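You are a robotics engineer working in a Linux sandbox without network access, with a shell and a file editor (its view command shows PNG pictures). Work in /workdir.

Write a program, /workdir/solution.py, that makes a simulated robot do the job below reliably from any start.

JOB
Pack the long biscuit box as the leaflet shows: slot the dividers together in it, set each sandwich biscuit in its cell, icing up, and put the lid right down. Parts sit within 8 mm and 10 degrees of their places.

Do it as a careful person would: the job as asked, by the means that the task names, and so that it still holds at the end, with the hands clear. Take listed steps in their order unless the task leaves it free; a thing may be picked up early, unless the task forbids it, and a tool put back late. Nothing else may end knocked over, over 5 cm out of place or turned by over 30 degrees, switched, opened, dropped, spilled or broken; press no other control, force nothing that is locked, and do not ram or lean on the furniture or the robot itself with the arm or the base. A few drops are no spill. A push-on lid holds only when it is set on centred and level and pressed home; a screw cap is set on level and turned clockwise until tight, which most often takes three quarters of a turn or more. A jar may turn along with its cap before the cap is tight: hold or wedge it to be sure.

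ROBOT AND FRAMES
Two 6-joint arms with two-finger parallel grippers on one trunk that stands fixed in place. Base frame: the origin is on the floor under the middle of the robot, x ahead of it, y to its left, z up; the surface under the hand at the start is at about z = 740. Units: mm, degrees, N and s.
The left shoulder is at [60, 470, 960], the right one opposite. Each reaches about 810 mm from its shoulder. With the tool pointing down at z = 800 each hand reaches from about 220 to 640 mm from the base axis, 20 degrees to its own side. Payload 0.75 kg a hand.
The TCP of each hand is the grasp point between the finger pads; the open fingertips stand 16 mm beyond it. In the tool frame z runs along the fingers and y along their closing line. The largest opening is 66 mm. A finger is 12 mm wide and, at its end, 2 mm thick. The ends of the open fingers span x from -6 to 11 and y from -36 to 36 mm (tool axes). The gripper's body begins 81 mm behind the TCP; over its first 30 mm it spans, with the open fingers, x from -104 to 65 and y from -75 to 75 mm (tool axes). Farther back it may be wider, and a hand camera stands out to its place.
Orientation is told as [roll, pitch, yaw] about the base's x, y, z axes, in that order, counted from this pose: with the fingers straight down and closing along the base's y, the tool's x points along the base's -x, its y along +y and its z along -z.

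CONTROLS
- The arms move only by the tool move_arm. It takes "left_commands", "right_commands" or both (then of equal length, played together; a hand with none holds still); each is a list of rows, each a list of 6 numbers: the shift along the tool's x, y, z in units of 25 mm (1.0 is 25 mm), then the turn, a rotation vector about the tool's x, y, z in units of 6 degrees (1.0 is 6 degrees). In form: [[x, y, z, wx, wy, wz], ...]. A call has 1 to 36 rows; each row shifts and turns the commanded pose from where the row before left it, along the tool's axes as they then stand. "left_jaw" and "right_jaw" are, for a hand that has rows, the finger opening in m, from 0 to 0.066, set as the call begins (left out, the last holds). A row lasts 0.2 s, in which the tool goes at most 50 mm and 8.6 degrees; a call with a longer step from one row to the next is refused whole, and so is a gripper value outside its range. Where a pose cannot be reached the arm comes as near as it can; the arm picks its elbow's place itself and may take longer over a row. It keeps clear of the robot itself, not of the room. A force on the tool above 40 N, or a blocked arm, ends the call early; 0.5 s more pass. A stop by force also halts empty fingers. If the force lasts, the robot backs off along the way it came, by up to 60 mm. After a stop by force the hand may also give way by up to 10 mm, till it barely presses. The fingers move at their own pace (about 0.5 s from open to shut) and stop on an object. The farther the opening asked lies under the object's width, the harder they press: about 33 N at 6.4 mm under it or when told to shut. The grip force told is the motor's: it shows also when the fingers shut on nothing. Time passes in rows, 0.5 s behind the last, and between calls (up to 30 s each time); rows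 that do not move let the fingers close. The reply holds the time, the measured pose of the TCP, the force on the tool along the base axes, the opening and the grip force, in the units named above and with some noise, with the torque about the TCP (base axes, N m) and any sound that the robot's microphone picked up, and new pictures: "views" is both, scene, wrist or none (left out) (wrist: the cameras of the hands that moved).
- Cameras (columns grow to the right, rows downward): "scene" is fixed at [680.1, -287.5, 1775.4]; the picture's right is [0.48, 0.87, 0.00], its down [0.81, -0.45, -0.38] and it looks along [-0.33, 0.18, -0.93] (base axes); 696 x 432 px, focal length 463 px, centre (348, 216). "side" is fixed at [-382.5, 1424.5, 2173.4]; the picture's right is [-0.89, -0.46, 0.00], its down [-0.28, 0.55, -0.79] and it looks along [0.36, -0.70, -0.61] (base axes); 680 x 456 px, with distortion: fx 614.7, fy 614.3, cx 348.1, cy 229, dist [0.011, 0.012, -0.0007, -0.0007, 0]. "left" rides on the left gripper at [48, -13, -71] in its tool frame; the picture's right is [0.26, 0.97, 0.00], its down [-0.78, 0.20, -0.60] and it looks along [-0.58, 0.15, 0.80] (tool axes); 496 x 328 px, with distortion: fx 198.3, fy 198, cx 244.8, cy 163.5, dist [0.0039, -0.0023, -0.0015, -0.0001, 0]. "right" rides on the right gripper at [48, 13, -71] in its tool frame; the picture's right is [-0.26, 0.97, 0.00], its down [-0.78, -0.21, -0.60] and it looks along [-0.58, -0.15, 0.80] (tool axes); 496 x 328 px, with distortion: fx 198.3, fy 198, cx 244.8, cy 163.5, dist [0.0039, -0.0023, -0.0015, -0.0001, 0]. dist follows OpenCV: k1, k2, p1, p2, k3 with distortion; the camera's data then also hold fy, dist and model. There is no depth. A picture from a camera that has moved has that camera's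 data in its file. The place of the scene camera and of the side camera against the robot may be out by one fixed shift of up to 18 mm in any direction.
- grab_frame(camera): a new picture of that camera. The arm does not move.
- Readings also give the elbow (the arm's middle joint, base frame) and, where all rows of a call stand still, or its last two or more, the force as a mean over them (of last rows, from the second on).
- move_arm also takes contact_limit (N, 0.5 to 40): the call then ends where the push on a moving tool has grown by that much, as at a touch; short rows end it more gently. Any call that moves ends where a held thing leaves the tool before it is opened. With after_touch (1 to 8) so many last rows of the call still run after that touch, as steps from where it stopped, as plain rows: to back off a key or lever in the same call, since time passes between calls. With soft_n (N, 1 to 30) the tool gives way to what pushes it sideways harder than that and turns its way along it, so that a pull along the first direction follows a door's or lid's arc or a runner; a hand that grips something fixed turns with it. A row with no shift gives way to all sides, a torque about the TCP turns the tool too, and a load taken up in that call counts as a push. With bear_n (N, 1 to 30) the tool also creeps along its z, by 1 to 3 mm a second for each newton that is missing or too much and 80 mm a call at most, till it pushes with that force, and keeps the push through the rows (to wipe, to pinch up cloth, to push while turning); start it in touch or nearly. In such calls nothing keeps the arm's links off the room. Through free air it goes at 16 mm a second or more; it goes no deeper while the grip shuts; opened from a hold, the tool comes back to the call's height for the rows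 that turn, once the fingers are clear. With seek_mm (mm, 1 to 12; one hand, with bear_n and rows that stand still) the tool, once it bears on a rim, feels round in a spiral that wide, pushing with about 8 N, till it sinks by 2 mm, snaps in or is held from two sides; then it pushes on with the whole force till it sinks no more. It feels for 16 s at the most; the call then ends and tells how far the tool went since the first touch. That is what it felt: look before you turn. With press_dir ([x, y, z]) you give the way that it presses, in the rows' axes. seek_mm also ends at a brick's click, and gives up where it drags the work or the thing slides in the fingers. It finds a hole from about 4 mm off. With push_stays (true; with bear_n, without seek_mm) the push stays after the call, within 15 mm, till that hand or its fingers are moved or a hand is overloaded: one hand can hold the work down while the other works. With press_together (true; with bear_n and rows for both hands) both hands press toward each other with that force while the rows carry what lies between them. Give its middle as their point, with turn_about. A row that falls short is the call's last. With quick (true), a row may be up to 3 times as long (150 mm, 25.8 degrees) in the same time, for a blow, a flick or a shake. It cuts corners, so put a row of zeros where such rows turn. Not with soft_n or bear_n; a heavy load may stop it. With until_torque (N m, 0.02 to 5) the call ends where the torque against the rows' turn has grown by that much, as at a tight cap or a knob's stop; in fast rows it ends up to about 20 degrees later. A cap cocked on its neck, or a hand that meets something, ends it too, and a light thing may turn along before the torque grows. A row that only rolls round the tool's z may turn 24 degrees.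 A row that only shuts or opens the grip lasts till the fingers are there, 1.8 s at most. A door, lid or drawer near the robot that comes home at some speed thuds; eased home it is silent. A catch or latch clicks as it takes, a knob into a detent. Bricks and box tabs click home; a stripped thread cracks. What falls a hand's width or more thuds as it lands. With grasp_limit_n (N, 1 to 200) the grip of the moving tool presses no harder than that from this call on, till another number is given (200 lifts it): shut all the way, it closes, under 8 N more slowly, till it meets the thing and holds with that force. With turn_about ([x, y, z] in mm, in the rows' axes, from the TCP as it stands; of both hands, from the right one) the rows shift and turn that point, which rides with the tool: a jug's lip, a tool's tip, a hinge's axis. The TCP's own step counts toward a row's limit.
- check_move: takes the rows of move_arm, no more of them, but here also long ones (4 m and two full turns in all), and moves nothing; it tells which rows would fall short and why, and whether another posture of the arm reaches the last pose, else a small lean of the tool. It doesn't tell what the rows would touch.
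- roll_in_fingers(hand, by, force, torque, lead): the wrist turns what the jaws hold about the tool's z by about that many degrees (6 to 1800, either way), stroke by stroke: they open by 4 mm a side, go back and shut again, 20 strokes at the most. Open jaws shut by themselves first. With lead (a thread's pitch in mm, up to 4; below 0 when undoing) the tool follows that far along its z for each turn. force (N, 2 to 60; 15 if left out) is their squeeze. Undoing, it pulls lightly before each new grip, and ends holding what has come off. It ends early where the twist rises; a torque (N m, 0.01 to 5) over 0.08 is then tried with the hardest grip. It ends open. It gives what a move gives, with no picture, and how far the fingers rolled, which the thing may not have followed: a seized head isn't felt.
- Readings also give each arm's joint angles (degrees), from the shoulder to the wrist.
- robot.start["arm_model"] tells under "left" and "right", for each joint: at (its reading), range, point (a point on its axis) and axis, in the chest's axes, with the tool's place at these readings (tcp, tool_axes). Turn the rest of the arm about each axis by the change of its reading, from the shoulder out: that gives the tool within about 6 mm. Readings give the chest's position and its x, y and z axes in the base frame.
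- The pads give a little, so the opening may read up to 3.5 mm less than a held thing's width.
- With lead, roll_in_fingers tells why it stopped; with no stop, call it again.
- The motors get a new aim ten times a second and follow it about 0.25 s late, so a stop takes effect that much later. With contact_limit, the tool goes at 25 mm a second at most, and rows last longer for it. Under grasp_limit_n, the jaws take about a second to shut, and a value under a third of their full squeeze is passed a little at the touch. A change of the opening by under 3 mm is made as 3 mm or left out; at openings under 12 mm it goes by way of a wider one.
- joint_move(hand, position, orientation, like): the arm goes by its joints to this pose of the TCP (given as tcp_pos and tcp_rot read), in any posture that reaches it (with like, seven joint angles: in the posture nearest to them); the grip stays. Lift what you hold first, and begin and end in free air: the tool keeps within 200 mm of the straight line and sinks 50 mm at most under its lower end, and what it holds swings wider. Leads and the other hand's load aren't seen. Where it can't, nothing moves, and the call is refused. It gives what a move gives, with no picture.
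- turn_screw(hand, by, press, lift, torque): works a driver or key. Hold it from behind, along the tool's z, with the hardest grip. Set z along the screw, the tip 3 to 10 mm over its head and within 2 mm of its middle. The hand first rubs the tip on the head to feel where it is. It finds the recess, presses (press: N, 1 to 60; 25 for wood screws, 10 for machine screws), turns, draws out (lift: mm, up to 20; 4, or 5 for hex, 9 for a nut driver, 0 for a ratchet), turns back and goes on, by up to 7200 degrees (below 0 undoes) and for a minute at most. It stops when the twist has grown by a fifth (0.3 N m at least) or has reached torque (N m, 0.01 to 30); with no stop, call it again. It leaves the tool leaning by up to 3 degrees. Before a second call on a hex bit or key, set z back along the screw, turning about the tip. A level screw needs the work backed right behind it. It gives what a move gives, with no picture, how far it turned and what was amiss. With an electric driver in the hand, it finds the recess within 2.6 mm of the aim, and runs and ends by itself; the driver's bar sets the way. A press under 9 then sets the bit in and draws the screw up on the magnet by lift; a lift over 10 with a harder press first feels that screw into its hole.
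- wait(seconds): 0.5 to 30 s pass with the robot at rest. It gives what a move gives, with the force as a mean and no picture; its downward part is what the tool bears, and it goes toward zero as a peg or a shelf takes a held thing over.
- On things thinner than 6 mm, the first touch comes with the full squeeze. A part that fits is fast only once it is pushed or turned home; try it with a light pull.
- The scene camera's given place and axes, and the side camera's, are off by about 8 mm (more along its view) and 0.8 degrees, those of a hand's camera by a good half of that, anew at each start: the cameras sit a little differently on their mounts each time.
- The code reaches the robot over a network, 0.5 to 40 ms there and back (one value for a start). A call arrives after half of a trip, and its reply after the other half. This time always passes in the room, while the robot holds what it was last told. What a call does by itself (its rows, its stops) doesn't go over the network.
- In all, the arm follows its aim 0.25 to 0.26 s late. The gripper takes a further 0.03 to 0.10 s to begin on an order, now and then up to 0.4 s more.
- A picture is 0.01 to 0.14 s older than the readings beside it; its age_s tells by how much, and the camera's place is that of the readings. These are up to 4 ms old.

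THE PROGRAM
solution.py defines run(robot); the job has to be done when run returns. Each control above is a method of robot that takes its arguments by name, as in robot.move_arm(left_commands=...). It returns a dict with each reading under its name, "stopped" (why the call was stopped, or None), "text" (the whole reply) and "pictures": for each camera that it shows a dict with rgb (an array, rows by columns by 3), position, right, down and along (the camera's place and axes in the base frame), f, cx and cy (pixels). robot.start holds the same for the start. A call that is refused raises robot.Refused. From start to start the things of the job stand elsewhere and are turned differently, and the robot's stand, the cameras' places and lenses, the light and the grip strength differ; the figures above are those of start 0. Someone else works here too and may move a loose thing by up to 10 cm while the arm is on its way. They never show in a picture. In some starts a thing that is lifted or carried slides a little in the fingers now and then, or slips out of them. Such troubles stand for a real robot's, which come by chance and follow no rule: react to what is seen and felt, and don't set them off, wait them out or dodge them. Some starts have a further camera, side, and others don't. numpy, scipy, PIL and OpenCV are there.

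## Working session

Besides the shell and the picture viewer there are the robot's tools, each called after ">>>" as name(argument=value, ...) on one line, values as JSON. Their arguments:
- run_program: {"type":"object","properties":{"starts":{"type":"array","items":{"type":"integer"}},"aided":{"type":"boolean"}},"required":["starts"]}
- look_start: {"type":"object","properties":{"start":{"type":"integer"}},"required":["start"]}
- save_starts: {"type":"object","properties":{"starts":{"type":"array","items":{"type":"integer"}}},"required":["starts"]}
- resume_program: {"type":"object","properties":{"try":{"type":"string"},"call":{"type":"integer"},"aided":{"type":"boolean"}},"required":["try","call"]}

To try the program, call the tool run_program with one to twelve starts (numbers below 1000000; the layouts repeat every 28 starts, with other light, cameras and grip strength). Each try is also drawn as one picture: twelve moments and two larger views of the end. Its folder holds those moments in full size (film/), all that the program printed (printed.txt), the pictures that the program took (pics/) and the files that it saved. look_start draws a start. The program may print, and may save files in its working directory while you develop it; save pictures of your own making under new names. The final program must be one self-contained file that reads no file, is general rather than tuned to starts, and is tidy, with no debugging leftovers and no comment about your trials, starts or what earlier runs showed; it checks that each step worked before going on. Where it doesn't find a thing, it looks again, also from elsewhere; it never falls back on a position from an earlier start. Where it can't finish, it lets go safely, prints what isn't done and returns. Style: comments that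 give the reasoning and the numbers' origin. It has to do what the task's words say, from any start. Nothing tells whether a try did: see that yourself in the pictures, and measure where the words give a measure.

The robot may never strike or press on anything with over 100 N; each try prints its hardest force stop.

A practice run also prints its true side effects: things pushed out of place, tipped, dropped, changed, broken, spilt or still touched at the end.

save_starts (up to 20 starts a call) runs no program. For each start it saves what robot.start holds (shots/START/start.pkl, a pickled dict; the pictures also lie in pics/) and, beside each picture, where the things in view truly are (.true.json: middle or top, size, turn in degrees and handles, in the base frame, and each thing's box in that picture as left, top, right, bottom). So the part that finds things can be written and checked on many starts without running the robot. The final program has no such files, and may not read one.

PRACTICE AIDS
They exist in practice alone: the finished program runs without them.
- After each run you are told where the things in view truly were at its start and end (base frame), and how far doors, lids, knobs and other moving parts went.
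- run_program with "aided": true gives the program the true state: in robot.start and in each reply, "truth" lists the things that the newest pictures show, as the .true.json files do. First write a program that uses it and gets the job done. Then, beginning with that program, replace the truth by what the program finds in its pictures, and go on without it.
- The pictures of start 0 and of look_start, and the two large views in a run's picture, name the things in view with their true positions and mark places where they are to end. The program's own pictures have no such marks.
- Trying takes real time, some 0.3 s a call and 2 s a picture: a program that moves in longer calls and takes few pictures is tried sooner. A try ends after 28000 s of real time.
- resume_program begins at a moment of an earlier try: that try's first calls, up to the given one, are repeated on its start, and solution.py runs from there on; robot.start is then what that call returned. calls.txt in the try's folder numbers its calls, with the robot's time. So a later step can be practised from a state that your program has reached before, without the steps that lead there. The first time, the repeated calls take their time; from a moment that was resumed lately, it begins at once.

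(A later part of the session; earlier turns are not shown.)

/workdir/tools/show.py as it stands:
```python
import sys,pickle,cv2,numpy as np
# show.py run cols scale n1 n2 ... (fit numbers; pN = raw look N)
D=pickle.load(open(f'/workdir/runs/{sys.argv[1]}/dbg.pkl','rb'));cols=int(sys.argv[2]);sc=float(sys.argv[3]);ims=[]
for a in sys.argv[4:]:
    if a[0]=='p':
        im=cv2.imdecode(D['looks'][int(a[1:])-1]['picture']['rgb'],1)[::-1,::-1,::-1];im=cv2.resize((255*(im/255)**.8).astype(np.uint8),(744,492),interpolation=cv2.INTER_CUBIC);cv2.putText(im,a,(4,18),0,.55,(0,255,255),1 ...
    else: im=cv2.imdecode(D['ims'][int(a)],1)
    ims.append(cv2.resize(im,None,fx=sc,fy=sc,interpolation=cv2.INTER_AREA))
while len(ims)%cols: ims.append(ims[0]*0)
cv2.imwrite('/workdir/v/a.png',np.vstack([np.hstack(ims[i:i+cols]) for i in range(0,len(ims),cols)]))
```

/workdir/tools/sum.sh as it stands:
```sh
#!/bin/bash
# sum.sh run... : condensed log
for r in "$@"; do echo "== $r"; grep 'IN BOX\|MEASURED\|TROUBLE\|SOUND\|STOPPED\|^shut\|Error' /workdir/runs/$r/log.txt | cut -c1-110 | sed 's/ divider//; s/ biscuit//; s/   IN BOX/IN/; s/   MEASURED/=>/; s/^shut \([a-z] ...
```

```bash
cd /workdir && awk 'NR>=350 && NR<=475' runs/024_start28/log.txt | cut -c1-150 | sed 's/ sag .*//'
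```

```text
      mv r by [ 0.85 -1.69 -0.08] err [-0.24 -1.78 -2.9 ] str 556
      mv r by [0.24 1.78 2.9 ] err [-1.05  1.64  1.29] str 556
      mv r by [ 1.05 -1.64 -1.29] err [-0.38 -1.04 -1.1 ] str 556
      mv r by [0.38 1.04 1.1 ] err [-1.58 -1.88 -2.76] str 556
      mv r by [1.58 1.88 2.76] err [0.77 1.82 0.93] str 556
      mv r by [ -0.77  -1.82 -16.93] err [-2.06 -3.32 -2.3 ] str 556
      mv r by [2.06 3.32 2.3 ] err [0.49 1.07 1.45] str 556
shut right 30.0 4.9 [307.4 106.0 758.7] yaw 40.12 tilt -0.01 -21.42
      mv r by [ 0.    0.   43.18] err [0.53 0.67 3.7 ] str 559
      mv r by [  90.12 -121.05   -3.95] err [2.48 0.82 4.32] str 492
look 52 right t=375.9 open 30.0 [402.1 -12.4 809.0] yaw 44.26 tilt -0.24 -21.79
   fit 106 <genexpr> heart m33 s0.75 pic 52 [ 2.38  1.22  0.59 -0.28 -0.6   2.  ]
   fit 107 <genexpr> heart m40 s0.71 pic 52 [-3.02 -1.91 10.68 -2.79 -6.05  0.17]
   fit 108 locate box m110 s0.96 pic 52 
      -> box [371.0 -112.7 740.3] yaw -0.03 tilt 0.00 0.00 off [ 0.52  0.14 -0.45 -2.28  0.06  0.5 ]
   IN BOX heart [27.7 102.4 55.4] yaw -0.72 tilt 1.43 -1.42
      mv r by [-1.29  1.24 -7.52] err [-0.72 -0.42 -2.07] str 501
look 53 right t=378.0 open 30.0 [402.6 -11.0 801.0] yaw 46.04 tilt -0.83 -20.31
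   fit 109 <genexpr> heart m32 s0.73 pic 53 [-0.03  0.12  0.    0.07 -0.11  0.34]
   fit 110 <genexpr> heart m41 s0.73 pic 53 [-6.88 -2.95 12.46 -2.17 -7.51 -1.82]
   fit 111 locate box m109 s0.92 pic 53 
      -> box [370.7 -112.1 740.3] yaw -0.07 tilt 0.00 0.00 off [ 0.52  0.12 -0.47 -2.21  0.02  0.54]
   IN BOX heart [25.5 102.8 46.3] yaw -0.13 tilt 0.26 0.03
      mv r by [ 0.5   0.48 -8.28] err [ 1.65  0.25 -0.52] str 501
      mv r by [-1.65 -0.25  0.52] err [-0.   -1.16 -0.03] str 501
      mv r by [  0.     1.16 -21.51] err [0.28 0.83 0.56] str 500
      mv r by [ 0.    0.   17.42] err [0.14 0.18 0.13] str 501
look 54 right t=390.2 open 65.9 [403.5 -9.0 791.6] yaw 46.33 tilt -0.88 -20.40
   fit 112 locate box m147 s0.95 pic 54 
      -> box [369.9 -112.2 740.3] yaw -0.80 tilt 0.00 0.00 off [ 0.52  0.17 -0.44 -1.89  0.02  0.65]
   fit 113 measure heart m30 s0.42 pic 54 [ 1.11  0.58 -0.39 -0.35 -0.07 -0.53]
   fit 114 measure heart m25 s0.35 pic 54 [-1.38 -2.94 -0.97  0.26 -0.7   4.44]
   MEASURED heart None
      mv r by [-27.15  -6.4   52.04] err [-1.33 -0.46  0.03] str 548
look 55 right t=393.3 open 65.9 [372.8 -15.7 843.3] yaw 14.74 tilt 0.21 -4.53
   fit 115 locate box m247 s0.78 pic 55 
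      -> box [370.0 -110.0 740.4] yaw -1.76 tilt 0.00 0.00 off [ 0.52  0.1  -0.54 -1.39 -0.51  0.81]
   fit 116 measure heart m39 s0.54 pic 55 [ 2.06  1.36  0.36 -0.    0.36  0.52]
   fit 117 measure heart m37 s0.51 pic 55 [-0.83  0.55 -0.36 -0.21 -0.44  0.23]
   MEASURED heart [2.1 1.4 0.4] yaw 0.52 tilt -0.00 0.36
   fit 118 measure short divider m32 s0.56 pic 55 [-0.36 -0.16 -0.11 -0.42  0.06 -0.25]
   fit 119 measure short divider m29 s0.47 pic 55 [-0.12  1.21 -0.08  0.07  0.03 -0.24]
   fit 120 measure short divider m38 s0.61 pic 55 [-0.38  0.17 -0.07  0.37  0.28 11.65]
   fit 121 measure short divider m35 s0.56 pic 55 [ -0.4   -0.    -0.12  -0.27  -0.14 -12.16]
   MEASURED short divider [-0.4 -0.2 -0.1] yaw -0.25 tilt -0.42 0.06
      mv r by [ -54.17 -427.74   97.17] err [ 4.67 -1.15  7.26] str 329
      mv l by [ 131.68 -320.6  -153.03] err [-0.21  1.17  0.36] str 450
look 56 left t=400.3 open 65.9 [431.8 99.8 789.1] yaw -33.25 tilt -0.04 -20.73
   fit 122 locate flower m65 s0.90 pic 56 
      -> flower [433.1 104.6 744.1] yaw -2.85 tilt 0.00 0.00 off [ 0.35 -0.37  0.38 -2.65 -0.08  2.11]
      mv l by [  6.     1.31 -12.24] err [-1.52  0.06 -1.46] str 449
      mv l by [ 1.52 -0.06  1.46] err [-2.46  0.98 -1.91] str 449
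      mv l by [ 2.46 -0.98  1.91] err [ 1.09 -2.57  0.24] str 449
      mv l by [-1.09  2.57 -0.24] err [-0.39  1.45  0.48] str 449
      mv l by [ 0.39 -1.45 -0.48] err [ 0.64 -0.03  1.43] str 449
      mv l by [ -0.64   0.03 -17.43] err [ 1.27  0.52 -0.11] str 449
shut left 30.0 4.8 [436.7 103.0 756.9] yaw -32.74 tilt -0.24 -21.00
      mv l by [ 0.    0.   44.99] err [-0.8  -0.76  0.29] str 452
      mv l by [ -35.79 -163.04   -0.39] err [-0.49  0.73 -2.22] str 563
look 57 left t=422.9 open 30.0 [400.9 -61.8 802.8] yaw -32.02 tilt -0.07 -21.01
   fit 123 <genexpr> flower m29 s0.69 pic 57 [-0.13 -0.34  0.11 -0.33 -0.31 -1.49]
   fit 124 <genexpr> flower m57 s0.95 pic 57 [ -9.25   1.13  15.04   1.55 -11.22   0.32]
   fit 125 locate box m144 s0.73 pic 57 
      -> box [370.5 -114.0 740.4] yaw -2.18 tilt 0.00 0.00 off [ 0.36 -0.49  0.24 -1.3  -0.66  2.45]
   IN BOX flower [44.9 48.0 38.8] yaw -1.54 tilt -6.27 -10.27
      mv l by [ 0.    0.   13.29] err [ 0.01 -1.16  1.94] str 565
      mv l by [-14.49   2.2   -3.61] err [-0.37 -1.74 -1.34] str 598
look 58 left t=426.7 open 30.0 [386.7 -63.0 814.2] yaw -31.63 tilt 0.65 -9.23
   fit 126 <genexpr> flower m54 s0.95 pic 58 [-0.05  0.07  0.1  -0.03 -0.02 -0.65]
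   fit 127 <genexpr> flower m58 s0.95 pic 58 [-1.12  0.09  2.92 -0.41 -2.21 -0.38]
   fit 128 locate box m182 s0.80 pic 58 
      -> box [369.5 -111.6 740.4] yaw -2.46 tilt 0.00 0.00 off [ 0.36 -0.55  0.28 -1.06 -0.07  2.38]
   IN BOX flower [26.2 50.3 46.9] yaw 0.66 tilt 0.52 0.12
      mv l by [-0.14  1.65 -8.9 ] err [-0.99 -0.74  3.74] str 595
      mv l by [ 0.99  0.74 -3.74] err [-0.38  0.63 -2.18] str 595
      mv l by [  0.38  -0.63 -30.74] err [ 1.05  1.43 -4.86] str 592
      mv l by [ 0.    0.   20.82] err [ 0.86 -0.7   1.29] str 595
look 59 left t=439.1 open 65.9 [389.8 -58.8 793.0] yaw -31.86 tilt 0.99 -9.35
   fit 129 locate box m149 s0.64 pic 59 
      -> box [363.4 -113.3 740.4] yaw -1.51 tilt 0.00 0.00 off [ 0.37 -0.55  0.29 -1.87 -0.07  2.24]
   fit 130 measure flower m11 s0.15 pic 59 [ 2.14  3.38  0.18 -0.44  0.28 -1.31]
   fit 131 measure flower m6 s0.08 pic 59 [-0.9   2.48 -0.23 -0.4  -0.18 -0.19]
   MEASURED flower None
      mv l by [-31.35  16.72  44.97] err [ 0.9   0.61 -1.44] str 551
look 60 left t=441.5 open 65.9 [356.5 -43.7 836.6] yaw -29.37 tilt -0.48 -14.82
   fit 132 locate box m262 s0.69 pic 60 
      -> box [364.8 -113.1 740.4] yaw -1.33 tilt 0.00 0.00 off [ 0.36 -0.6   0.24 -1.72 -0.25  2.31]
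   fit 133 measure flower m19 s0.29 pic 60 [-3.72  7.31 -1.56 -0.93 -0.84  2.13]
   fit 134 measure flower m5 s0.07 pic 60 [-0.61  0.94 -0.22 -0.16 -0.15 -0.14]
   MEASURED flower None
      mv l by [-12.88 -10.96  -3.36] err [ 0.52  1.41 -1.02] str 559
look 61 left t=444.2 open 65.9 [344.4 -53.2 832.4] yaw -9.71 tilt -0.19 -19.49
   fit 135 locate box m248 s0.66 pic 61 
      -> box [365.8 -114.9 740.4] yaw -1.14 tilt 0.00 0.00 off [ 0.35 -0.57  0.18 -1.95 -0.83  2.08]
   fit 136 measure flower m14 s0.19 pic 61 [ 1.16  4.25  0.44 -0.44  0.   -1.62]
   fit 137 measure flower m7 s0.10 pic 61 [-2.43  0.69 -0.94 -0.27 -0.42  0.71]
   MEASURED flower None
      mv l by [21.7  21.26  4.52] err [-1.84 -1.53  1.08] str 542
look 62 left t=447.6 open 65.9 [363.7 -34.4 838.2] yaw -49.93 tilt -0.16 -14.63
   fit 138 locate box m265 s0.74 pic 62 
      -> box [361.6 -114.2 740.4] yaw -0.93 tilt 0.00 0.00 off [ 0.36 -0.63  0.25 -2.25  0.03  2.16]
   fit 139 measure flower m14 s0.19 pic 62 [ 1.45  3.86 -0.71 -0.54  0.14 -0.11]
   fit 140 measure flower m9 s0.12 pic 62 [-2.29 -0.91 -0.2   0.11 -0.42  1.23]
   MEASURED flower None
TROUBLE the flower doesn't show in its place
      mv l by [-63.41 452.56 103.18] err [-0.91 -2.4  -0.  ] str 316
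      mv r by [ 21.76 362.79 -12.95] err [-1.56  1.03 -4.29] str 523
look 63 right t=454.6 open 65.9 [344.2 -78.7 931.6] yaw 19.94 tilt -0.58 0.45
   fit 141 locate flower m55 s0.86 pic 63 
      -> flower [386.7 -52.0 744.7] yaw -10.78 tilt 0.00 0.00 off [ 0.52  0.12 -0.47 -1.45 -0.    0.8 ]
      mv r by [  44.27   27.38 -138.16] err [-2.45 -0.2  -1.41] str 534
look 64 right t=457.2 open 65.9 [385.6 -52.2 791.8] yaw 19.59 tilt -0.49 0.45
   fit 142 locate flower m61 s0.91 pic 64 
      -> flower [385.2 -51.8 744.9] yaw -11.15 tilt 0.00 0.00 off [ 0.52  0.12 -0.45 -1.51  0.22  0.8 ]
      mv r by [  1.18   1.14 -14.25] err [-0.61 -0.61 -1.91] str 532
      mv r by [  0.61   0.61 -14.09] err [1.21 1.18 8.3 ] str 532
      mv r by [-1.21 -1.18 -8.3 ] err [2.22 2.52 8.1 ] str 532
      mv r by [-2.22 -2.52 -8.1 ] err [2.32 2.52 8.1 ] str 532
shut right 0.0 12.9 [384.2 -38.5 769.5] yaw 19.11 tilt 1.55 -1.32
PLAY STOPPED None ["right hand out of reach, approached as far as the arm can: row 1 (row 1: the arm can't take that pose from this posture; short by 
TROUBLE the fingers have missed the flower
      mv r by [ 0.    0.   18.28] err [ -1.55 -10.78 -18.99] str 534
      mv r by [ 0.    0.   22.99] err [  1.35 -12.75 -21.39] str 522
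      mv r by [ 0.    0.   27.39] err [  1.13 -12.1  -21.49] str 511
      mv r by [ 1.91 22.85 16.54] err [ -0.11 -19.42 -23.6 ] str 534
look 65 right t=478.6 open 65.9 [386.6 -70.7 769.9] yaw 19.04 tilt -0.29 0.05
```

```bash
cd /workdir && python3 tools/show.py 024_start28 2 0.9 106 107 123 124 129 133
```

```text
(no output)
```

View /workdir/v/a.png

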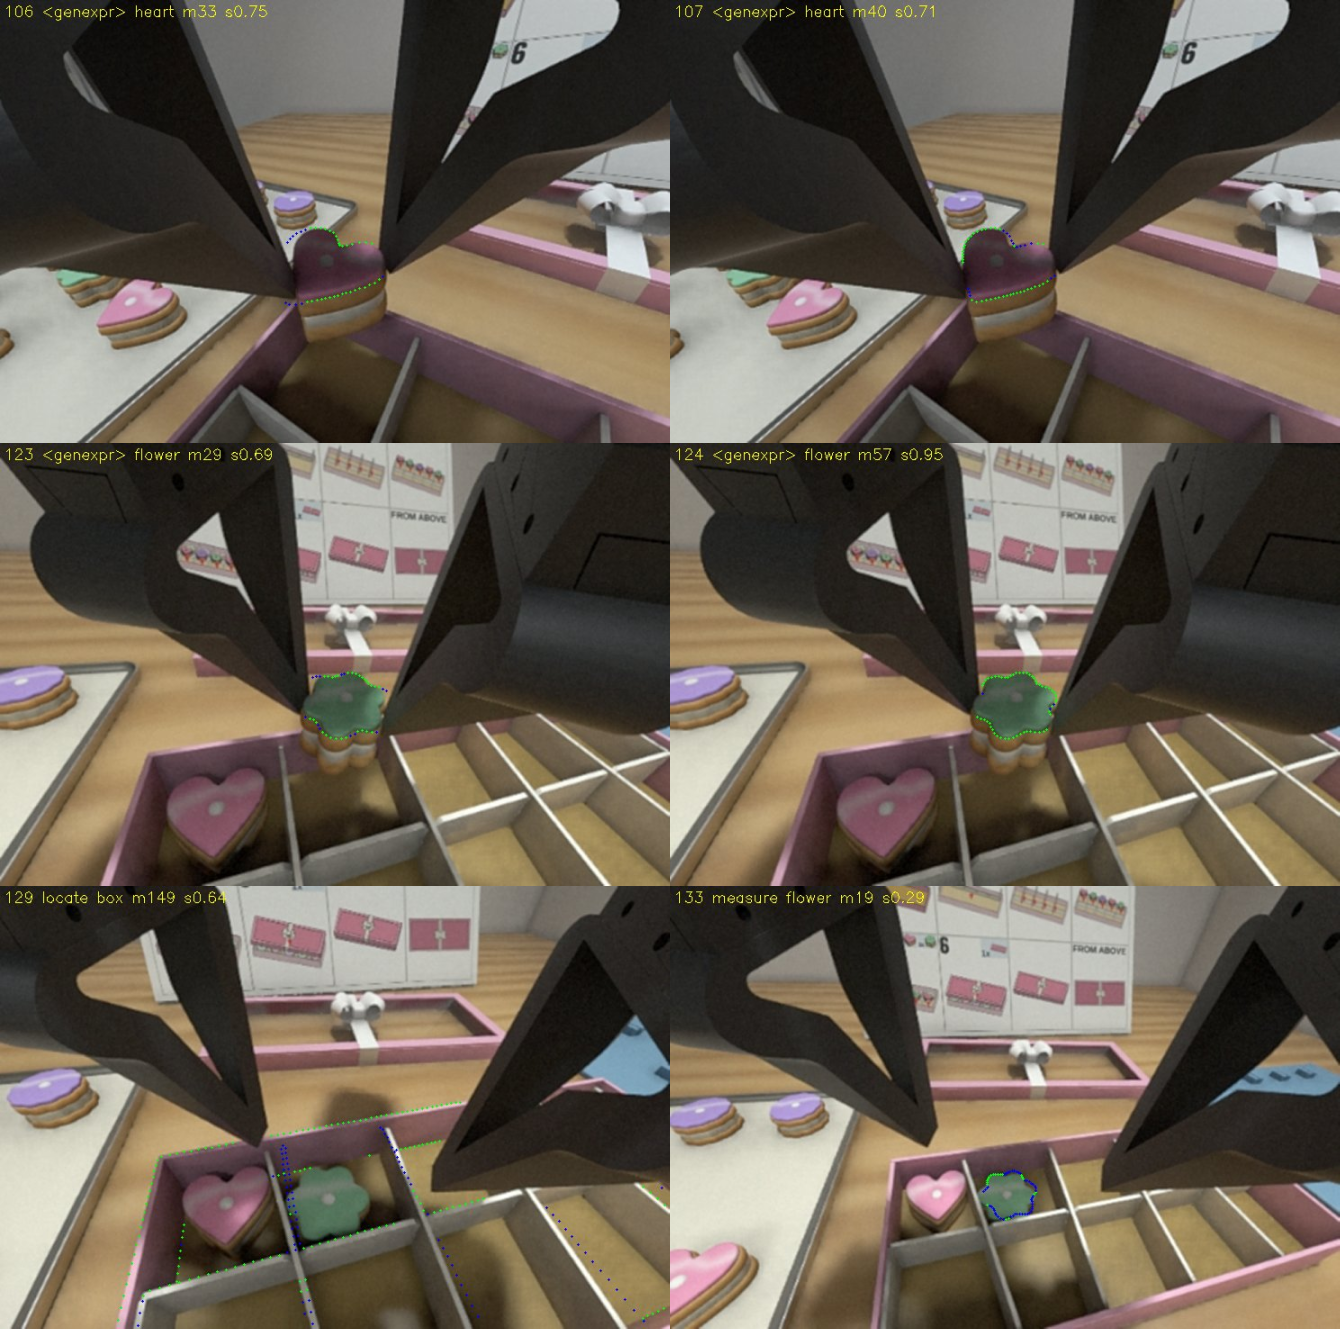

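```bash
cd /workdir && for r in 019_start1 024_start29 024_start37 024_start47 024_start33; do echo == $r; grep -A8 '^shut' runs/$r/log.txt | grep '^shut\|genexpr\|held' | awk '/^shut/{printf "\n%s %s %s", $2,$3,$4; n=0; next} n<2{n++; printf " | %s", $0}' | sed 's/   fit [0-9]* <genexpr>//g; s/ pic [0-9]*//g' | grep -v divider | cut -c1-190; done
```

```text
== 019_start1

left 30.9 3.6 |    fit 79 locate_held heart m40 s0.78 [-0.12  1.07  0.32  0.03 -1.05 -3.74] |    fit 81 locate_held heart m37 s0.73 [-0.2  -0.02  0.34 -0.13 -0.6  -0.73]
left 31.7 2.5 |    fit 86 locate_held flower m32 s0.68 [-2.26 -0.23 -0.68  0.59 -0.75 -0.22]
left 30.4 5.1 |    fit 92 locate_held round biscuit m24 s0.55 [-2.66 -0.15 -0.27  0.42  0.94 -0.21]
left 30.9 2.8 |    fit 97 locate_held heart m35 s0.83 [ 0.48 -1.17  0.09 -0.05 -1.69 -0.09]
left 30.9 3.0 |    fit 104 locate_held flower m32 s0.65 [ 1.22 -0.02  1.06 -0.02  0.22 -0.46]
right 31.3 2.9 |    fit 106 locate_held flower m31 s0.69 [ 0.7  -0.31  1.19 -0.1   2.24  0.4 ] |    fit 108 locate_held flower m34 s0.74 [-0.17  0.48  0.42 -0.53  0.55  1.28]
left 29.4 4.9 |    fit 113 locate_held flower m28 s0.60 [-0.09 -0.29  0.71 -0.03  0.67 -0.85] |    fit 115 locate_held flower m30 s0.64 [-0.19 -0.12  0.19  0.13  0.04  0.23]
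left 30.0 4.5 |    fit 120 locate_held heart m25 s0.54 [ 0.57  1.01  0.15  0.31 -0.25  1.9 ]
left 32.5 2.5 |    fit 126 locate_held round biscuit m39 s0.78 [-2.76  0.96 -0.87  0.28 -2.09  0.47] |    fit 128 locate_held round biscuit m37 s0.70 [ 0.07  0.34 -0.21  0.59 -1.5  -0.59]
left 29.6 4.9 |    fit 133 locate_held flower m24 s0.55 [ 2.12  0.5   0.46 -0.19 -0.86  0.09] |    fit 135 locate_held flower m25 s0.57 [-0.15  0.06  0.23  0.03  0.25 -0.87]
left 30.7 3.7 |    fit 140 locate_held heart m29 s0.58 [-1.01  2.19 -0.58  0.28 -0.68  1.86]
right 30.4 3.8 |    fit 142 locate_held heart m28 s0.57 [ 0.87 -0.37 -0.41 -0.3  -1.56  1.76]
== 024_start29

left 31.6 2.6 |  heart m32 s0.65 [ 0.62  0.    0.02  0.17 -1.35 -0.93] |  heart m45 s0.90 [ -2.34  -0.07   3.09   2.22 -11.17   1.54]
left 30.6 4.2 |  flower m30 s0.68 [-0.96 -0.37  0.1  -0.35 -0.41  0.48] |  flower m45 s0.82 [ -6.59   0.17   6.92   5.49 -13.76   2.37]
left 30.9 4.9 |  round biscuit m25 s0.54 [ 0.51 -0.05  0.38  0.41  0.16  0.3 ] |  round biscuit m54 s1.00 [ -6.3    1.17   9.94   3.16 -10.65   0.27]
left 32.3 2.3 |  heart m35 s0.76 [ 0.41 -0.29  0.07 -0.06 -1.7  -0.67] |  heart m48 s0.81 [-5.46  1.21  8.87  0.55 -5.99 -0.28]
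left 30.6 3.7 |  flower m28 s0.61 [-0.41 -0.14 -0.07 -0.25 -0.55 -1.08] |  flower m49 s0.92 [ -6.35   0.59   7.32   1.86 -14.26   1.21]
left 29.6 4.3 |  flower m28 s0.62 [-0.43 -0.41  0.2  -0.04 -0.09 -1.02] |  flower m40 s0.78 [ -6.44   0.21   7.68   4.09 -13.93   0.98]
left 30.9 3.4 |  flower m32 s0.70 [-0.5  -0.24 -0.01  0.04 -0.47 -0.87] |  flower m48 s0.89 [ -6.02   0.49   7.01   2.22 -13.73   0.84]
== 024_start37

left 30.4 4.2 |  heart m31 s0.70 [-0.79 -0.33 -0.9  -0.05 -1.27 -0.54] |  heart m47 s0.84 [ -9.23   2.06   9.34  -2.07 -13.86   2.5 ]
right 31.2 3.4 |  heart m31 s0.70 [ 1.57  0.57  0.3   0.07 -1.38  0.17] |  heart m43 s0.72 [-4.28 -1.74  9.82 -2.43 -6.56 -1.96]
left 30.8 3.4 |  flower m36 s0.78 [-0.48 -0.12 -0.89  0.1  -1.85 -0.79] |  flower m45 s0.83 [ -5.12   0.32   4.56   5.21 -12.86   1.14]
right 30.8 3.4 |  flower m30 s0.70 [-0.98  0.46 -0.14  0.36 -0.78  0.05] |  flower m56 s0.93 [ -8.21  -0.87  10.28  -1.76 -11.32  -0.53]
left 31.2 4.7 |  round biscuit m30 s0.65 [-1.59  1.14 -0.34  0.27 -0.99 -1.22] |  round biscuit m54 s1.00 [-10.62   1.41  11.64   1.31  -9.37   0.91]
right 30.8 5.0 |  round biscuit m26 s0.57 [-0.21  0.32  0.97 -0.    1.2  -0.14] |  round biscuit m49 s0.92 [ -7.79  -0.84  11.7   -3.61 -13.12  -3.55]
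right 0.8 32.8
left 30.0 4.6 |  heart m25 s0.48 [-2.93  2.13 -0.65  0.2   0.29  0.99] |  heart m35 s0.60 [-8.66  1.6   5.75  3.24 -8.65  3.52]
right 34.0 2.6 |  heart m37 s0.70 [-1.97 -0.27 -0.75 -0.21 -0.5   0.64] |  heart m41 s0.69 [-4.38 -1.3   3.17 -2.73 -7.66  2.94]
left 30.8 3.5 |  flower m32 s0.76 [-0.46 -0.4  -0.17  0.17 -1.32  0.23] |  flower m51 s0.88 [-7.02  0.86  9.07  1.41 -7.7  -0.27]
right 30.8 3.5 |  flower m34 s0.74 [-2.44 -0.24 -1.12 -0.12 -0.86  0.28] |  flower m48 s0.84 [ -7.71  -0.1    5.45  -6.88 -12.61  -1.62]
left 31.6 2.7 |  flower m34 s0.76 [-1.91 -0.25 -0.55 -0.19 -1.   -0.83] |  flower m52 s0.87 [-7.48  0.64  6.76  1.36 -8.06 -0.11]
left 32.0 1.8 |  heart m30 s0.57 [-0.3   1.7  -0.2  -0.14 -1.26  0.55] |  heart m30 s0.50 [-1.3   1.79  0.21 -0.64 -3.73  0.14]
left 32.0 4.1 |  round biscuit m30 s0.65 [-0.92  0.58 -0.56  0.28 -2.22 -0.79] |  round biscuit m47 s0.82 [-7.34  1.    8.66  0.1  -6.04 -3.09]
right 31.2 5.0 |  round biscuit m28 s0.57 [-1.7  -1.48 -0.73 -0.87 -0.91  0.65] |  round biscuit m46 s0.87 [ -7.13  -0.88   5.29  -6.24 -15.08  -0.73]
right 9.6 2.0
right 16.8 3.3
right 41.6 3.8
== 024_start47

right 31.1 3.1 |  heart m37 s0.70 [-1.76 -2.35 -0.88  0.1  -1.78 -1.68] |  heart m46 s0.84 [-6.14 -1.65  5.4  -0.14 -5.97 -1.91]
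left 30.2 3.9 |  flower m33 s0.79 [ 0.06 -0.44  0.71 -0.04  1.28 -0.49] |  flower m56 s0.95 [-7.81  1.41 14.41  3.   -9.1   0.97]
right 0.0 4.2
right 36.1 2.9
right 16.5 2.2
right 19.6 1.7
== 024_start33

right 31.7 2.9 |  heart m34 s0.76 [ 1.02 -0.76  0.26 -0.07 -0.41 -0.99] |  heart m46 s0.77 [-3.69 -1.68  9.13 -0.93 -5.13 -1.72]
left 31.4 3.6 |  flower m32 s0.70 [-0.37 -0.22 -0.1  -0.26 -0.75 -0.83] |  flower m53 s0.91 [ -5.99   0.77   7.68   2.84 -12.08   0.63]
right 32.2 1.9 |  flower m41 s0.82 [-1.38  0.07 -0.83 -0.14 -2.37  0.61] |  flower m49 s0.83 [ -5.3   -0.72   5.54  -1.09 -10.11  -0.73]
left 34.1 2.5 |  round biscuit m42 s0.76 [-2.78  1.91 -1.07  1.15 -1.9  -3.08] |  round biscuit m54 s0.89 [-8.44  1.7   6.55  0.4  -4.25 -1.5 ]
right 33.6 2.3 |  round biscuit m30 s0.58 [-1.41 -0.23  0.38 -0.2  -1.16 -0.72] |  round biscuit m50 s0.93 [-3.97 -0.49  3.7  -3.21 -9.29 -2.06]
left 31.7 2.8 |  heart m36 s0.78 [-2.54 -0.62 -1.23 -0.17 -2.15  0.77] |  heart m49 s0.77 [-10.88   1.36   9.96   0.31 -11.04   3.62]
right 33.6 4.4 |  heart m23 s0.42 [-2.88 -1.65  0.14 -0.23  0.21  5.07] |  heart m22 s0.48 [ -2.9   -0.51 -13.32   4.22 -11.86   4.25]
left 32.4 1.9 |  flower m40 s0.83 [-2.07 -0.19 -1.19  0.33 -1.95 -0.51] |  flower m45 s0.79 [-4.84  0.26  2.51  2.08 -8.05  0.29]
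right 31.0 3.7 |  flower m32 s0.67 [-1.92 -0.17 -1.64 -0.42 -2.3  -0.16] |  flower m45 s0.80 [ -6.14  -0.35   3.88  -5.58 -13.91  -0.64]
left 31.0 3.4 |  flower m31 s0.72 [ 1.77  0.11 -0.01  0.18 -1.99 -0.88] |  flower m47 s0.85 [-4.76  0.63 10.83  2.1  -7.32 -0.71]
right 31.2 2.6 |  flower m33 s0.75 [-1.06  0.25 -1.19  0.08 -2.29 -0.22] |  flower m49 s0.86 [ -4.83  -0.62   4.94  -2.51 -11.35  -0.86]
right 31.4 2.5 |  flower m31 s0.67 [-0.44  0.39  0.35 -0.32  0.05  1.3 ] |  flower m56 s0.90 [ -6.18  -1.04   9.95  -0.94 -11.63  -1.19]
left 31.4 2.9 |  flower m34 s0.71 [-3.88 -0.67 -1.17  0.21 -1.45 -1.66] |  flower m57 s0.92 [-10.66   0.68   8.69   1.58  -6.81  -0.27]
```

```bash
cd /workdir && tools/sum.sh 024_start29 024_start47 | cut -c1-80
```

```text
== 024_start29
shut r 0.7 31.5
IN long [-0.6 -12.6 45.2] -0.36 -0.70 0.97
IN long [2.4 -6.6 48.4] -1.49 0.19 0.19
IN long [-1.0 -0.4 30.2] -0.08 -4.11 -0.06
IN long [0.1 2.5 29.1] 0.26 1.28 0.05
=> long [0.7 0.2 0.3] -0.23 -0.24 -0.11
shut r 0.7 32.1
IN short [1.9 77.6 41.9] 23.02 -0.07 1.13
IN short [0.5 77.0 26.1] -0.27 -0.08 0.21
=> short [-0.1 -0.2 -0.1] -0.47 0.06 0.02
shut r 0.7 31.4
IN short [-0.1 20.9 45.2] 22.44 -0.13 0.21
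IN short [-0.9 26.8 27.2] 0.01 -0.20 0.08
=> short [-0.5 0.1 -0.2] 0.00 0.49 0.13
shut r 0.7 31.3
IN short [-0.8 -30.5 47.2] 22.53 0.08 0.29
IN short [-0.9 -23.5 28.1] 0.28 -0.05 0.12
TROUBLE the short doesn't go into its slot
IN short [-3.1 -25.3 48.6] 23.12 0.02 -0.37
IN short [0.1 -25.2 28.5] -0.09 0.07 -0.07
=> short [-0.9 -0.6 -0.4] 0.21 0.25 0.11
shut r 0.7 32.0
IN short [-3.0 -81.5 46.8] 22.89 0.14 0.34
IN short [0.5 -74.9 27.6] -0.10 0.14 -0.20
=> short [-0.7 -0.1 -0.3] -0.91 0.51 0.15
shut l 31.6 2.6
IN heart [25.1 104.1 42.1] -2.67 -5.20 9.25
IN heart [25.7 103.5 47.4] -0.69 -0.21 0.93
=> heart [0.9 3.6 0.2] 4.98 -0.13 0.22
=> short [-0.3 1.0 -0.7] -1.46 1.97 -0.67
shut l 30.6 4.2
IN flower [26.8 55.0 46.2] -0.68 0.13 -0.93
=> flower [-1.0 1.7 1.2] 0.13 -0.13 -0.68
=> short None
=> short [0.1 1.0 0.1] 1.74 -0.24 0.01
=> short [-0.1 -0.0 -0.1] 0.02 -0.20 -0.12
shut l 30.9 4.9
IN round [36.1 -6.6 38.9] -1.37 -9.09 -6.33
IN round [25.1 -3.0 47.3] -0.44 -0.98 -0.43
=> round [-5.5 2.0 -0.1] 1.46 -0.43 -0.76
=> short [-0.7 0.1 -0.1] -0.04 0.01 -0.00
=> short [0.0 -0.3 0.0] -0.06 0.05 -0.11
shut l 32.3 2.3
IN heart [31.8 -49.8 51.6] 0.61 -0.89 -1.57
IN heart [27.5 -52.0 47.5] 0.75 -0.30 -0.51
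=> heart [2.0 -1.9 0.7] 1.71 0.10 0.07
=> short [-0.4 -0.3 -0.2] -0.08 0.18 -0.08
=> short [-0.3 -0.3 -0.2] -0.88 -0.20 -0.19
shut l 30.6 3.7
TROUBLE the left arm can't reach [301. -32. 780.]
TROUBLE the left arm can't reach [479. -95. 827.]
shut l 29.6 4.3
TROUBLE the left arm can't reach [300. -33. 780.]
TROUBLE the left arm can't reach [478. -95. 828.]
shut l 30.9 3.4
TROUBLE the left arm can't reach [301. -32. 779.]
TROUBLE the left arm can't reach [479. -95. 827.]
== 024_start47
shut r 0.8 33.1
IN long [4.4 -11.6 46.7] -0.75 -0.99 -0.08
IN long [-1.9 -1.4 25.7] -0.67 -5.22 0.36
IN long [-1.7 0.0 25.7] -0.05 0.05 0.17
=> long [-0.4 0.7 0.2] 0.01 -0.10 0.57
shut r 0.8 32.6
IN short [-3.4 73.5 49.7] 22.23 1.05 0.51
IN short [-1.0 78.2 27.6] 0.02 -0.16 -0.34
=> short [0.0 0.1 0.3] -0.26 -0.05 -0.00
shut r 0.8 32.7
IN short [-0.7 25.5 48.3] 22.05 0.90 -0.27
IN short [-0.2 27.5 28.6] 0.04 0.24 -0.12
=> short [-1.4 -0.1 -0.4] 0.21 -0.05 0.31
shut r 0.8 33.1
IN short [-3.0 -27.5 47.7] 22.21 0.23 0.32
IN short [0.1 -23.8 28.0] -0.28 0.28 0.17
=> short [-0.7 0.1 0.1] -0.07 -0.06 0.20
shut r 0.8 33.4
IN short [-1.6 -80.2 50.0] 22.54 0.02 0.07
IN short [0.2 -75.4 29.5] -0.62 0.59 -0.35
=> short [-0.7 -0.2 -0.1] -0.29 -0.01 0.19
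shut r 31.1 3.1
IN heart [29.2 102.3 53.6] 1.82 1.73 -1.66
IN heart [27.7 102.1 47.8] -0.23 0.04 -0.04
=> heart [-2.4 2.2 0.4] -2.12 -0.46 0.06
=> short [-0.4 1.1 -0.3] -0.53 2.30 0.18
shut l 30.2 3.9
IN flower [42.2 44.7 38.3] -2.34 -6.80 -7.43
IN flower [25.6 51.0 45.8] 0.28 -0.08 -0.23
=> flower None
=> flower [-5.8 4.7 -1.2] 0.90 -0.42 -0.82
=> flower [-5.6 5.0 -1.4] 0.43 -0.54 -0.96
TROUBLE the flower doesn't sit right
shut r 0.0 4.2
PLAY STOPPED None ["right hand out of reach, approached as far as the arm can: r
TROUBLE the fingers have missed the flower
shut r 36.1 2.9
TROUBLE the flower has slipped out of the fingers
shut r 16.5 2.2
TROUBLE the fingers have missed the flower
TROUBLE the flower isn't where it was
shut r 19.6 1.7
TROUBLE the fingers have missed the flower
```

```bash
cd /workdir && awk 'NR>=50 && NR<=135' runs/024_start45/log.txt | cut -c1-150 | sed 's/ sag .*//'
```

```text
   fit 11 <genexpr> long divider m55 s0.96 pic 11 [ 0.33  0.09  0.47 -0.2  -0.14  0.08]
   fit 12 <genexpr> long divider m55 s0.96 pic 11 [ 0.33  0.1   0.4  -0.34 -0.14  0.09]
   fit 13 locate box m141 s0.97 pic 11 
      -> box [433.5 5.2 740.0] yaw -1.96 tilt 0.00 0.00 off [ 0.27 -0.21  0.16 -1.52 -0.96  2.35]
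   IN BOX long divider [3.1 -11.2 44.4] yaw -2.91 tilt -0.46 0.36
      mv r by [ 2.69  3.7  -8.65] err [ 0.5  -2.5  -0.25] str 536
      mv r by [-2.   11.57  0.25] err [ 0.03 -0.7  -1.09] str 541
look 12 right t=65.0 open 0.8 [428.9 -91.3 789.8] yaw 88.07 tilt -0.08 3.77
   fit 14 <genexpr> long divider m47 s0.81 pic 12 [1.16 0.15 0.03 0.09 3.5  0.04]
   fit 15 <genexpr> long divider m51 s0.88 pic 12 [ 0.55 -0.33  3.74 -0.33  4.51 -0.11]
   fit 16 locate box m162 s0.90 pic 12 
      -> box [433.7 5.8 740.0] yaw -1.94 tilt 0.00 0.00 off [ 0.27 -0.21  0.14 -1.39 -1.08  2.36]
   IN BOX long divider [-1.1 -2.4 23.7] yaw -0.14 tilt -7.00 -0.08
      mv r by [ 0.49  1.79 -9.64] err [-1.28  2.18 -1.53] str 531
look 13 right t=69.9 open 0.8 [428.2 -86.9 778.6] yaw 88.07 tilt 0.17 -0.15
   fit 17 <genexpr> long divider m49 s0.88 pic 13 [-1.91 -0.11 -1.71 -0.05 -7.49  0.02]
   fit 18 <genexpr> long divider m48 s0.86 pic 13 [-1.85 -0.04 -2.27 -0.12 -7.95 -0.03]
   fit 19 locate box m184 s0.96 pic 13 
      -> box [432.3 11.5 740.0] yaw -1.98 tilt 0.00 0.00 off [ 0.26 -0.19  0.16 -1.44 -1.08  2.36]
   IN BOX long divider [-0.4 0.7 32.6] yaw -0.06 tilt 4.19 0.25
      mv r by [  0.42  -0.99 -22.78] err [1.81 2.48 5.34] str 542
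TROUBLE the long divider doesn't go down
      mv r by [ 0.    0.   40.65] err [ 0.17 -0.7  -2.47] str 546
      mv r by [-1.46 -8.82  4.28] err [ 0.51  1.74 -1.34] str 541
look 14 right t=78.5 open 0.8 [429.6 -93.6 802.1] yaw 87.02 tilt -0.21 3.86
   fit 20 <genexpr> long divider m49 s0.88 pic 14 [ 0.54  0.    1.02 -0.1   1.06 -0.05]
   fit 21 <genexpr> long divider m51 s0.91 pic 14 [ 0.57 -0.    1.24 -0.19  1.27 -0.12]
   fit 22 locate box m138 s0.91 pic 14 
      -> box [433.2 11.7 740.0] yaw -1.81 tilt 0.00 0.00 off [ 0.27 -0.21  0.16 -1.41 -1.01  2.35]
   IN BOX long divider [2.0 -7.5 46.9] yaw -1.26 tilt -0.84 0.01
      mv r by [  0.99   0.01 -11.82] err [ 0.   -2.17 -0.78] str 549
      mv r by [-1.52 11.23  0.78] err [ 0.26 -0.58 -0.26] str 554
look 15 right t=84.0 open 0.8 [429.2 -85.0 790.2] yaw 88.21 tilt -0.00 6.88
   fit 23 <genexpr> long divider m47 s0.81 pic 15 [ 0.89  0.02  1.05  0.04  3.45 -0.06]
   fit 24 <genexpr> long divider m49 s0.84 pic 15 [ 0.5  -0.31  3.45 -0.19  4.12 -0.16]
   fit 25 locate box m133 s0.94 pic 15 
      -> box [434.0 12.3 740.0] yaw -1.91 tilt 0.00 0.00 off [ 0.27 -0.2   0.14 -1.39 -1.14  2.37]
   IN BOX long divider [-1.3 -2.3 23.2] yaw 0.06 tilt -7.17 0.06
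      mv r by [ 0.31  1.55 -9.44] err [-0.4   1.67  1.13] str 544
look 16 right t=88.9 open 0.8 [429.2 -81.5 781.7] yaw 88.25 tilt -0.06 2.50
   fit 26 <genexpr> long divider m54 s0.95 pic 16 [-0.73 -0.09  0.07 -0.06 -2.65 -0.07]
   fit 27 <genexpr> long divider m46 s0.82 pic 16 [-1.   -0.06 -1.31 -0.06 -4.66  0.11]
   fit 28 locate box m179 s0.92 pic 16 
      -> box [432.8 15.9 740.0] yaw -1.69 tilt 0.00 0.00 off [ 0.26 -0.2   0.16 -1.52 -1.03  2.37]
   IN BOX long divider [-0.4 -0.2 25.9] yaw 0.03 tilt -0.41 0.12
      mv r by [  0.28  -0.92 -23.98] err [-1.48  2.44  2.53] str 541
      mv r by [ 0.    0.   28.23] err [-0.37 -0.4   0.75] str 543
look 17 right t=98.0 open 65.6 [427.8 -81.1 790.6] yaw 88.50 tilt -0.55 2.55
   fit 29 locate box m500 s0.86 pic 17 
      -> box [428.4 16.9 740.0] yaw -1.90 tilt 0.00 0.00 off [ 0.25 -0.21  0.2  -0.71 -0.56  2.38]
   fit 30 measure long divider m179 s1.00 pic 17 [-0.72  0.68  0.31 -0.12  0.97 -0.02]
   fit 31 measure long divider m133 s0.76 pic 17 [-1.5  -0.65 -0.24 -0.01  0.04 -0.  ]
   MEASURED long divider [-0.7 0.7 0.3] yaw -0.02 tilt -0.12 0.97
      mv r by [  59.21 -232.33  145.11] err [-0.63  1.77  0.51] str 492
look 18 right t=102.9 open 65.6 [484.9 -311.9 936.3] yaw 0.37 tilt -0.29 -0.51
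   fit 32 locate short divider m68 s0.80 pic 18 
      -> short divider [504.8 -398.2 746.0] yaw -7.39 tilt 0.00 0.00 off [ 0.27 -0.23  0.15 -1.1  -0.93  2.34]
   fit 33 locate short divider m46 s0.53 pic 18 
   fit 34 locate short divider m77 s0.90 pic 18 
      -> short divider [517.4 -299.5 746.0] yaw -7.16 tilt 0.00 0.00 off [ 0.27 -0.21  0.16 -1.12 -0.93  2.34]
   fit 35 locate short divider m53 s0.62 pic 18 
      mv r by [  -0.44  -83.67 -143.51] err [1.66 1.8  0.37] str 434
look 19 right t=106.1 open 65.6 [486.2 -393.9 793.1] yaw -7.09 tilt 0.12 -0.35
   fit 36 locate short divider m78 s0.92 pic 19 
      -> short divider [504.9 -398.9 746.0] yaw -7.04 tilt 0.00 0.00 off [ 0.27 -0.31  0.1  -1.31 -0.94  2.34]
      mv r by [ -2.33  -2.01 -17.35] err [0.11 0.46 1.21] str 433
      mv r by [ -0.11  -0.46 -17.21] err [ 0.96 -0.19  0.74] str 432
shut right 0.8 25.4 [485.5 -396.6 761.0] yaw -7.19 tilt 0.07 -0.16
      mv r by [ 0.    0.   42.47] err [-0.49 -0.79 -0.92] str 436
TROUBLE the right arm can't reach [412.  87. 822.]
TROUBLE the right arm can't reach [412.  87. 822.]
TROUBLE the right arm can't reach [412.  87. 822.]
TROUBLE the right arm can't reach [412.  87. 822.]
TROUBLE the right arm can't reach [412.  87. 822.]
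TROUBLE the right arm can't reach [412.  87. 822.]
      mv r by [-0.3   1.04  0.83] err [ 0.3  -1.07 -0.33] str 436
look 20 right t=116.3 open 0.8 [485.3 -397.4 803.1] yaw -6.91 tilt -0.22 0.03
   fit 37 <genexpr> short divider m25 s1.00 pic 20 [ 1.17  0.11  0.05 -0.24 -0.06 -0.06]
   fit 38 <genexpr> short divider m25 s1.00 pic 20 [ 1.24  0.14 -0.23 -0.21 -0.05 -0.01]
      mv r by [  0.61   0.78 -41.56] err [0.91 0.35 8.32] str 433
      mv r by [ 0.    0.   18.55] err [-0.99  0.01 -1.29] str 434
      mv r by [-166.15  -43.74  154.19] err [ 1.12  1.34 -0.78] str 329
```

```bash
cd /workdir && python3 tools/show.py 024_start45 2 0.9 11 14 17 23 26 30
```

```text
(no output)
```

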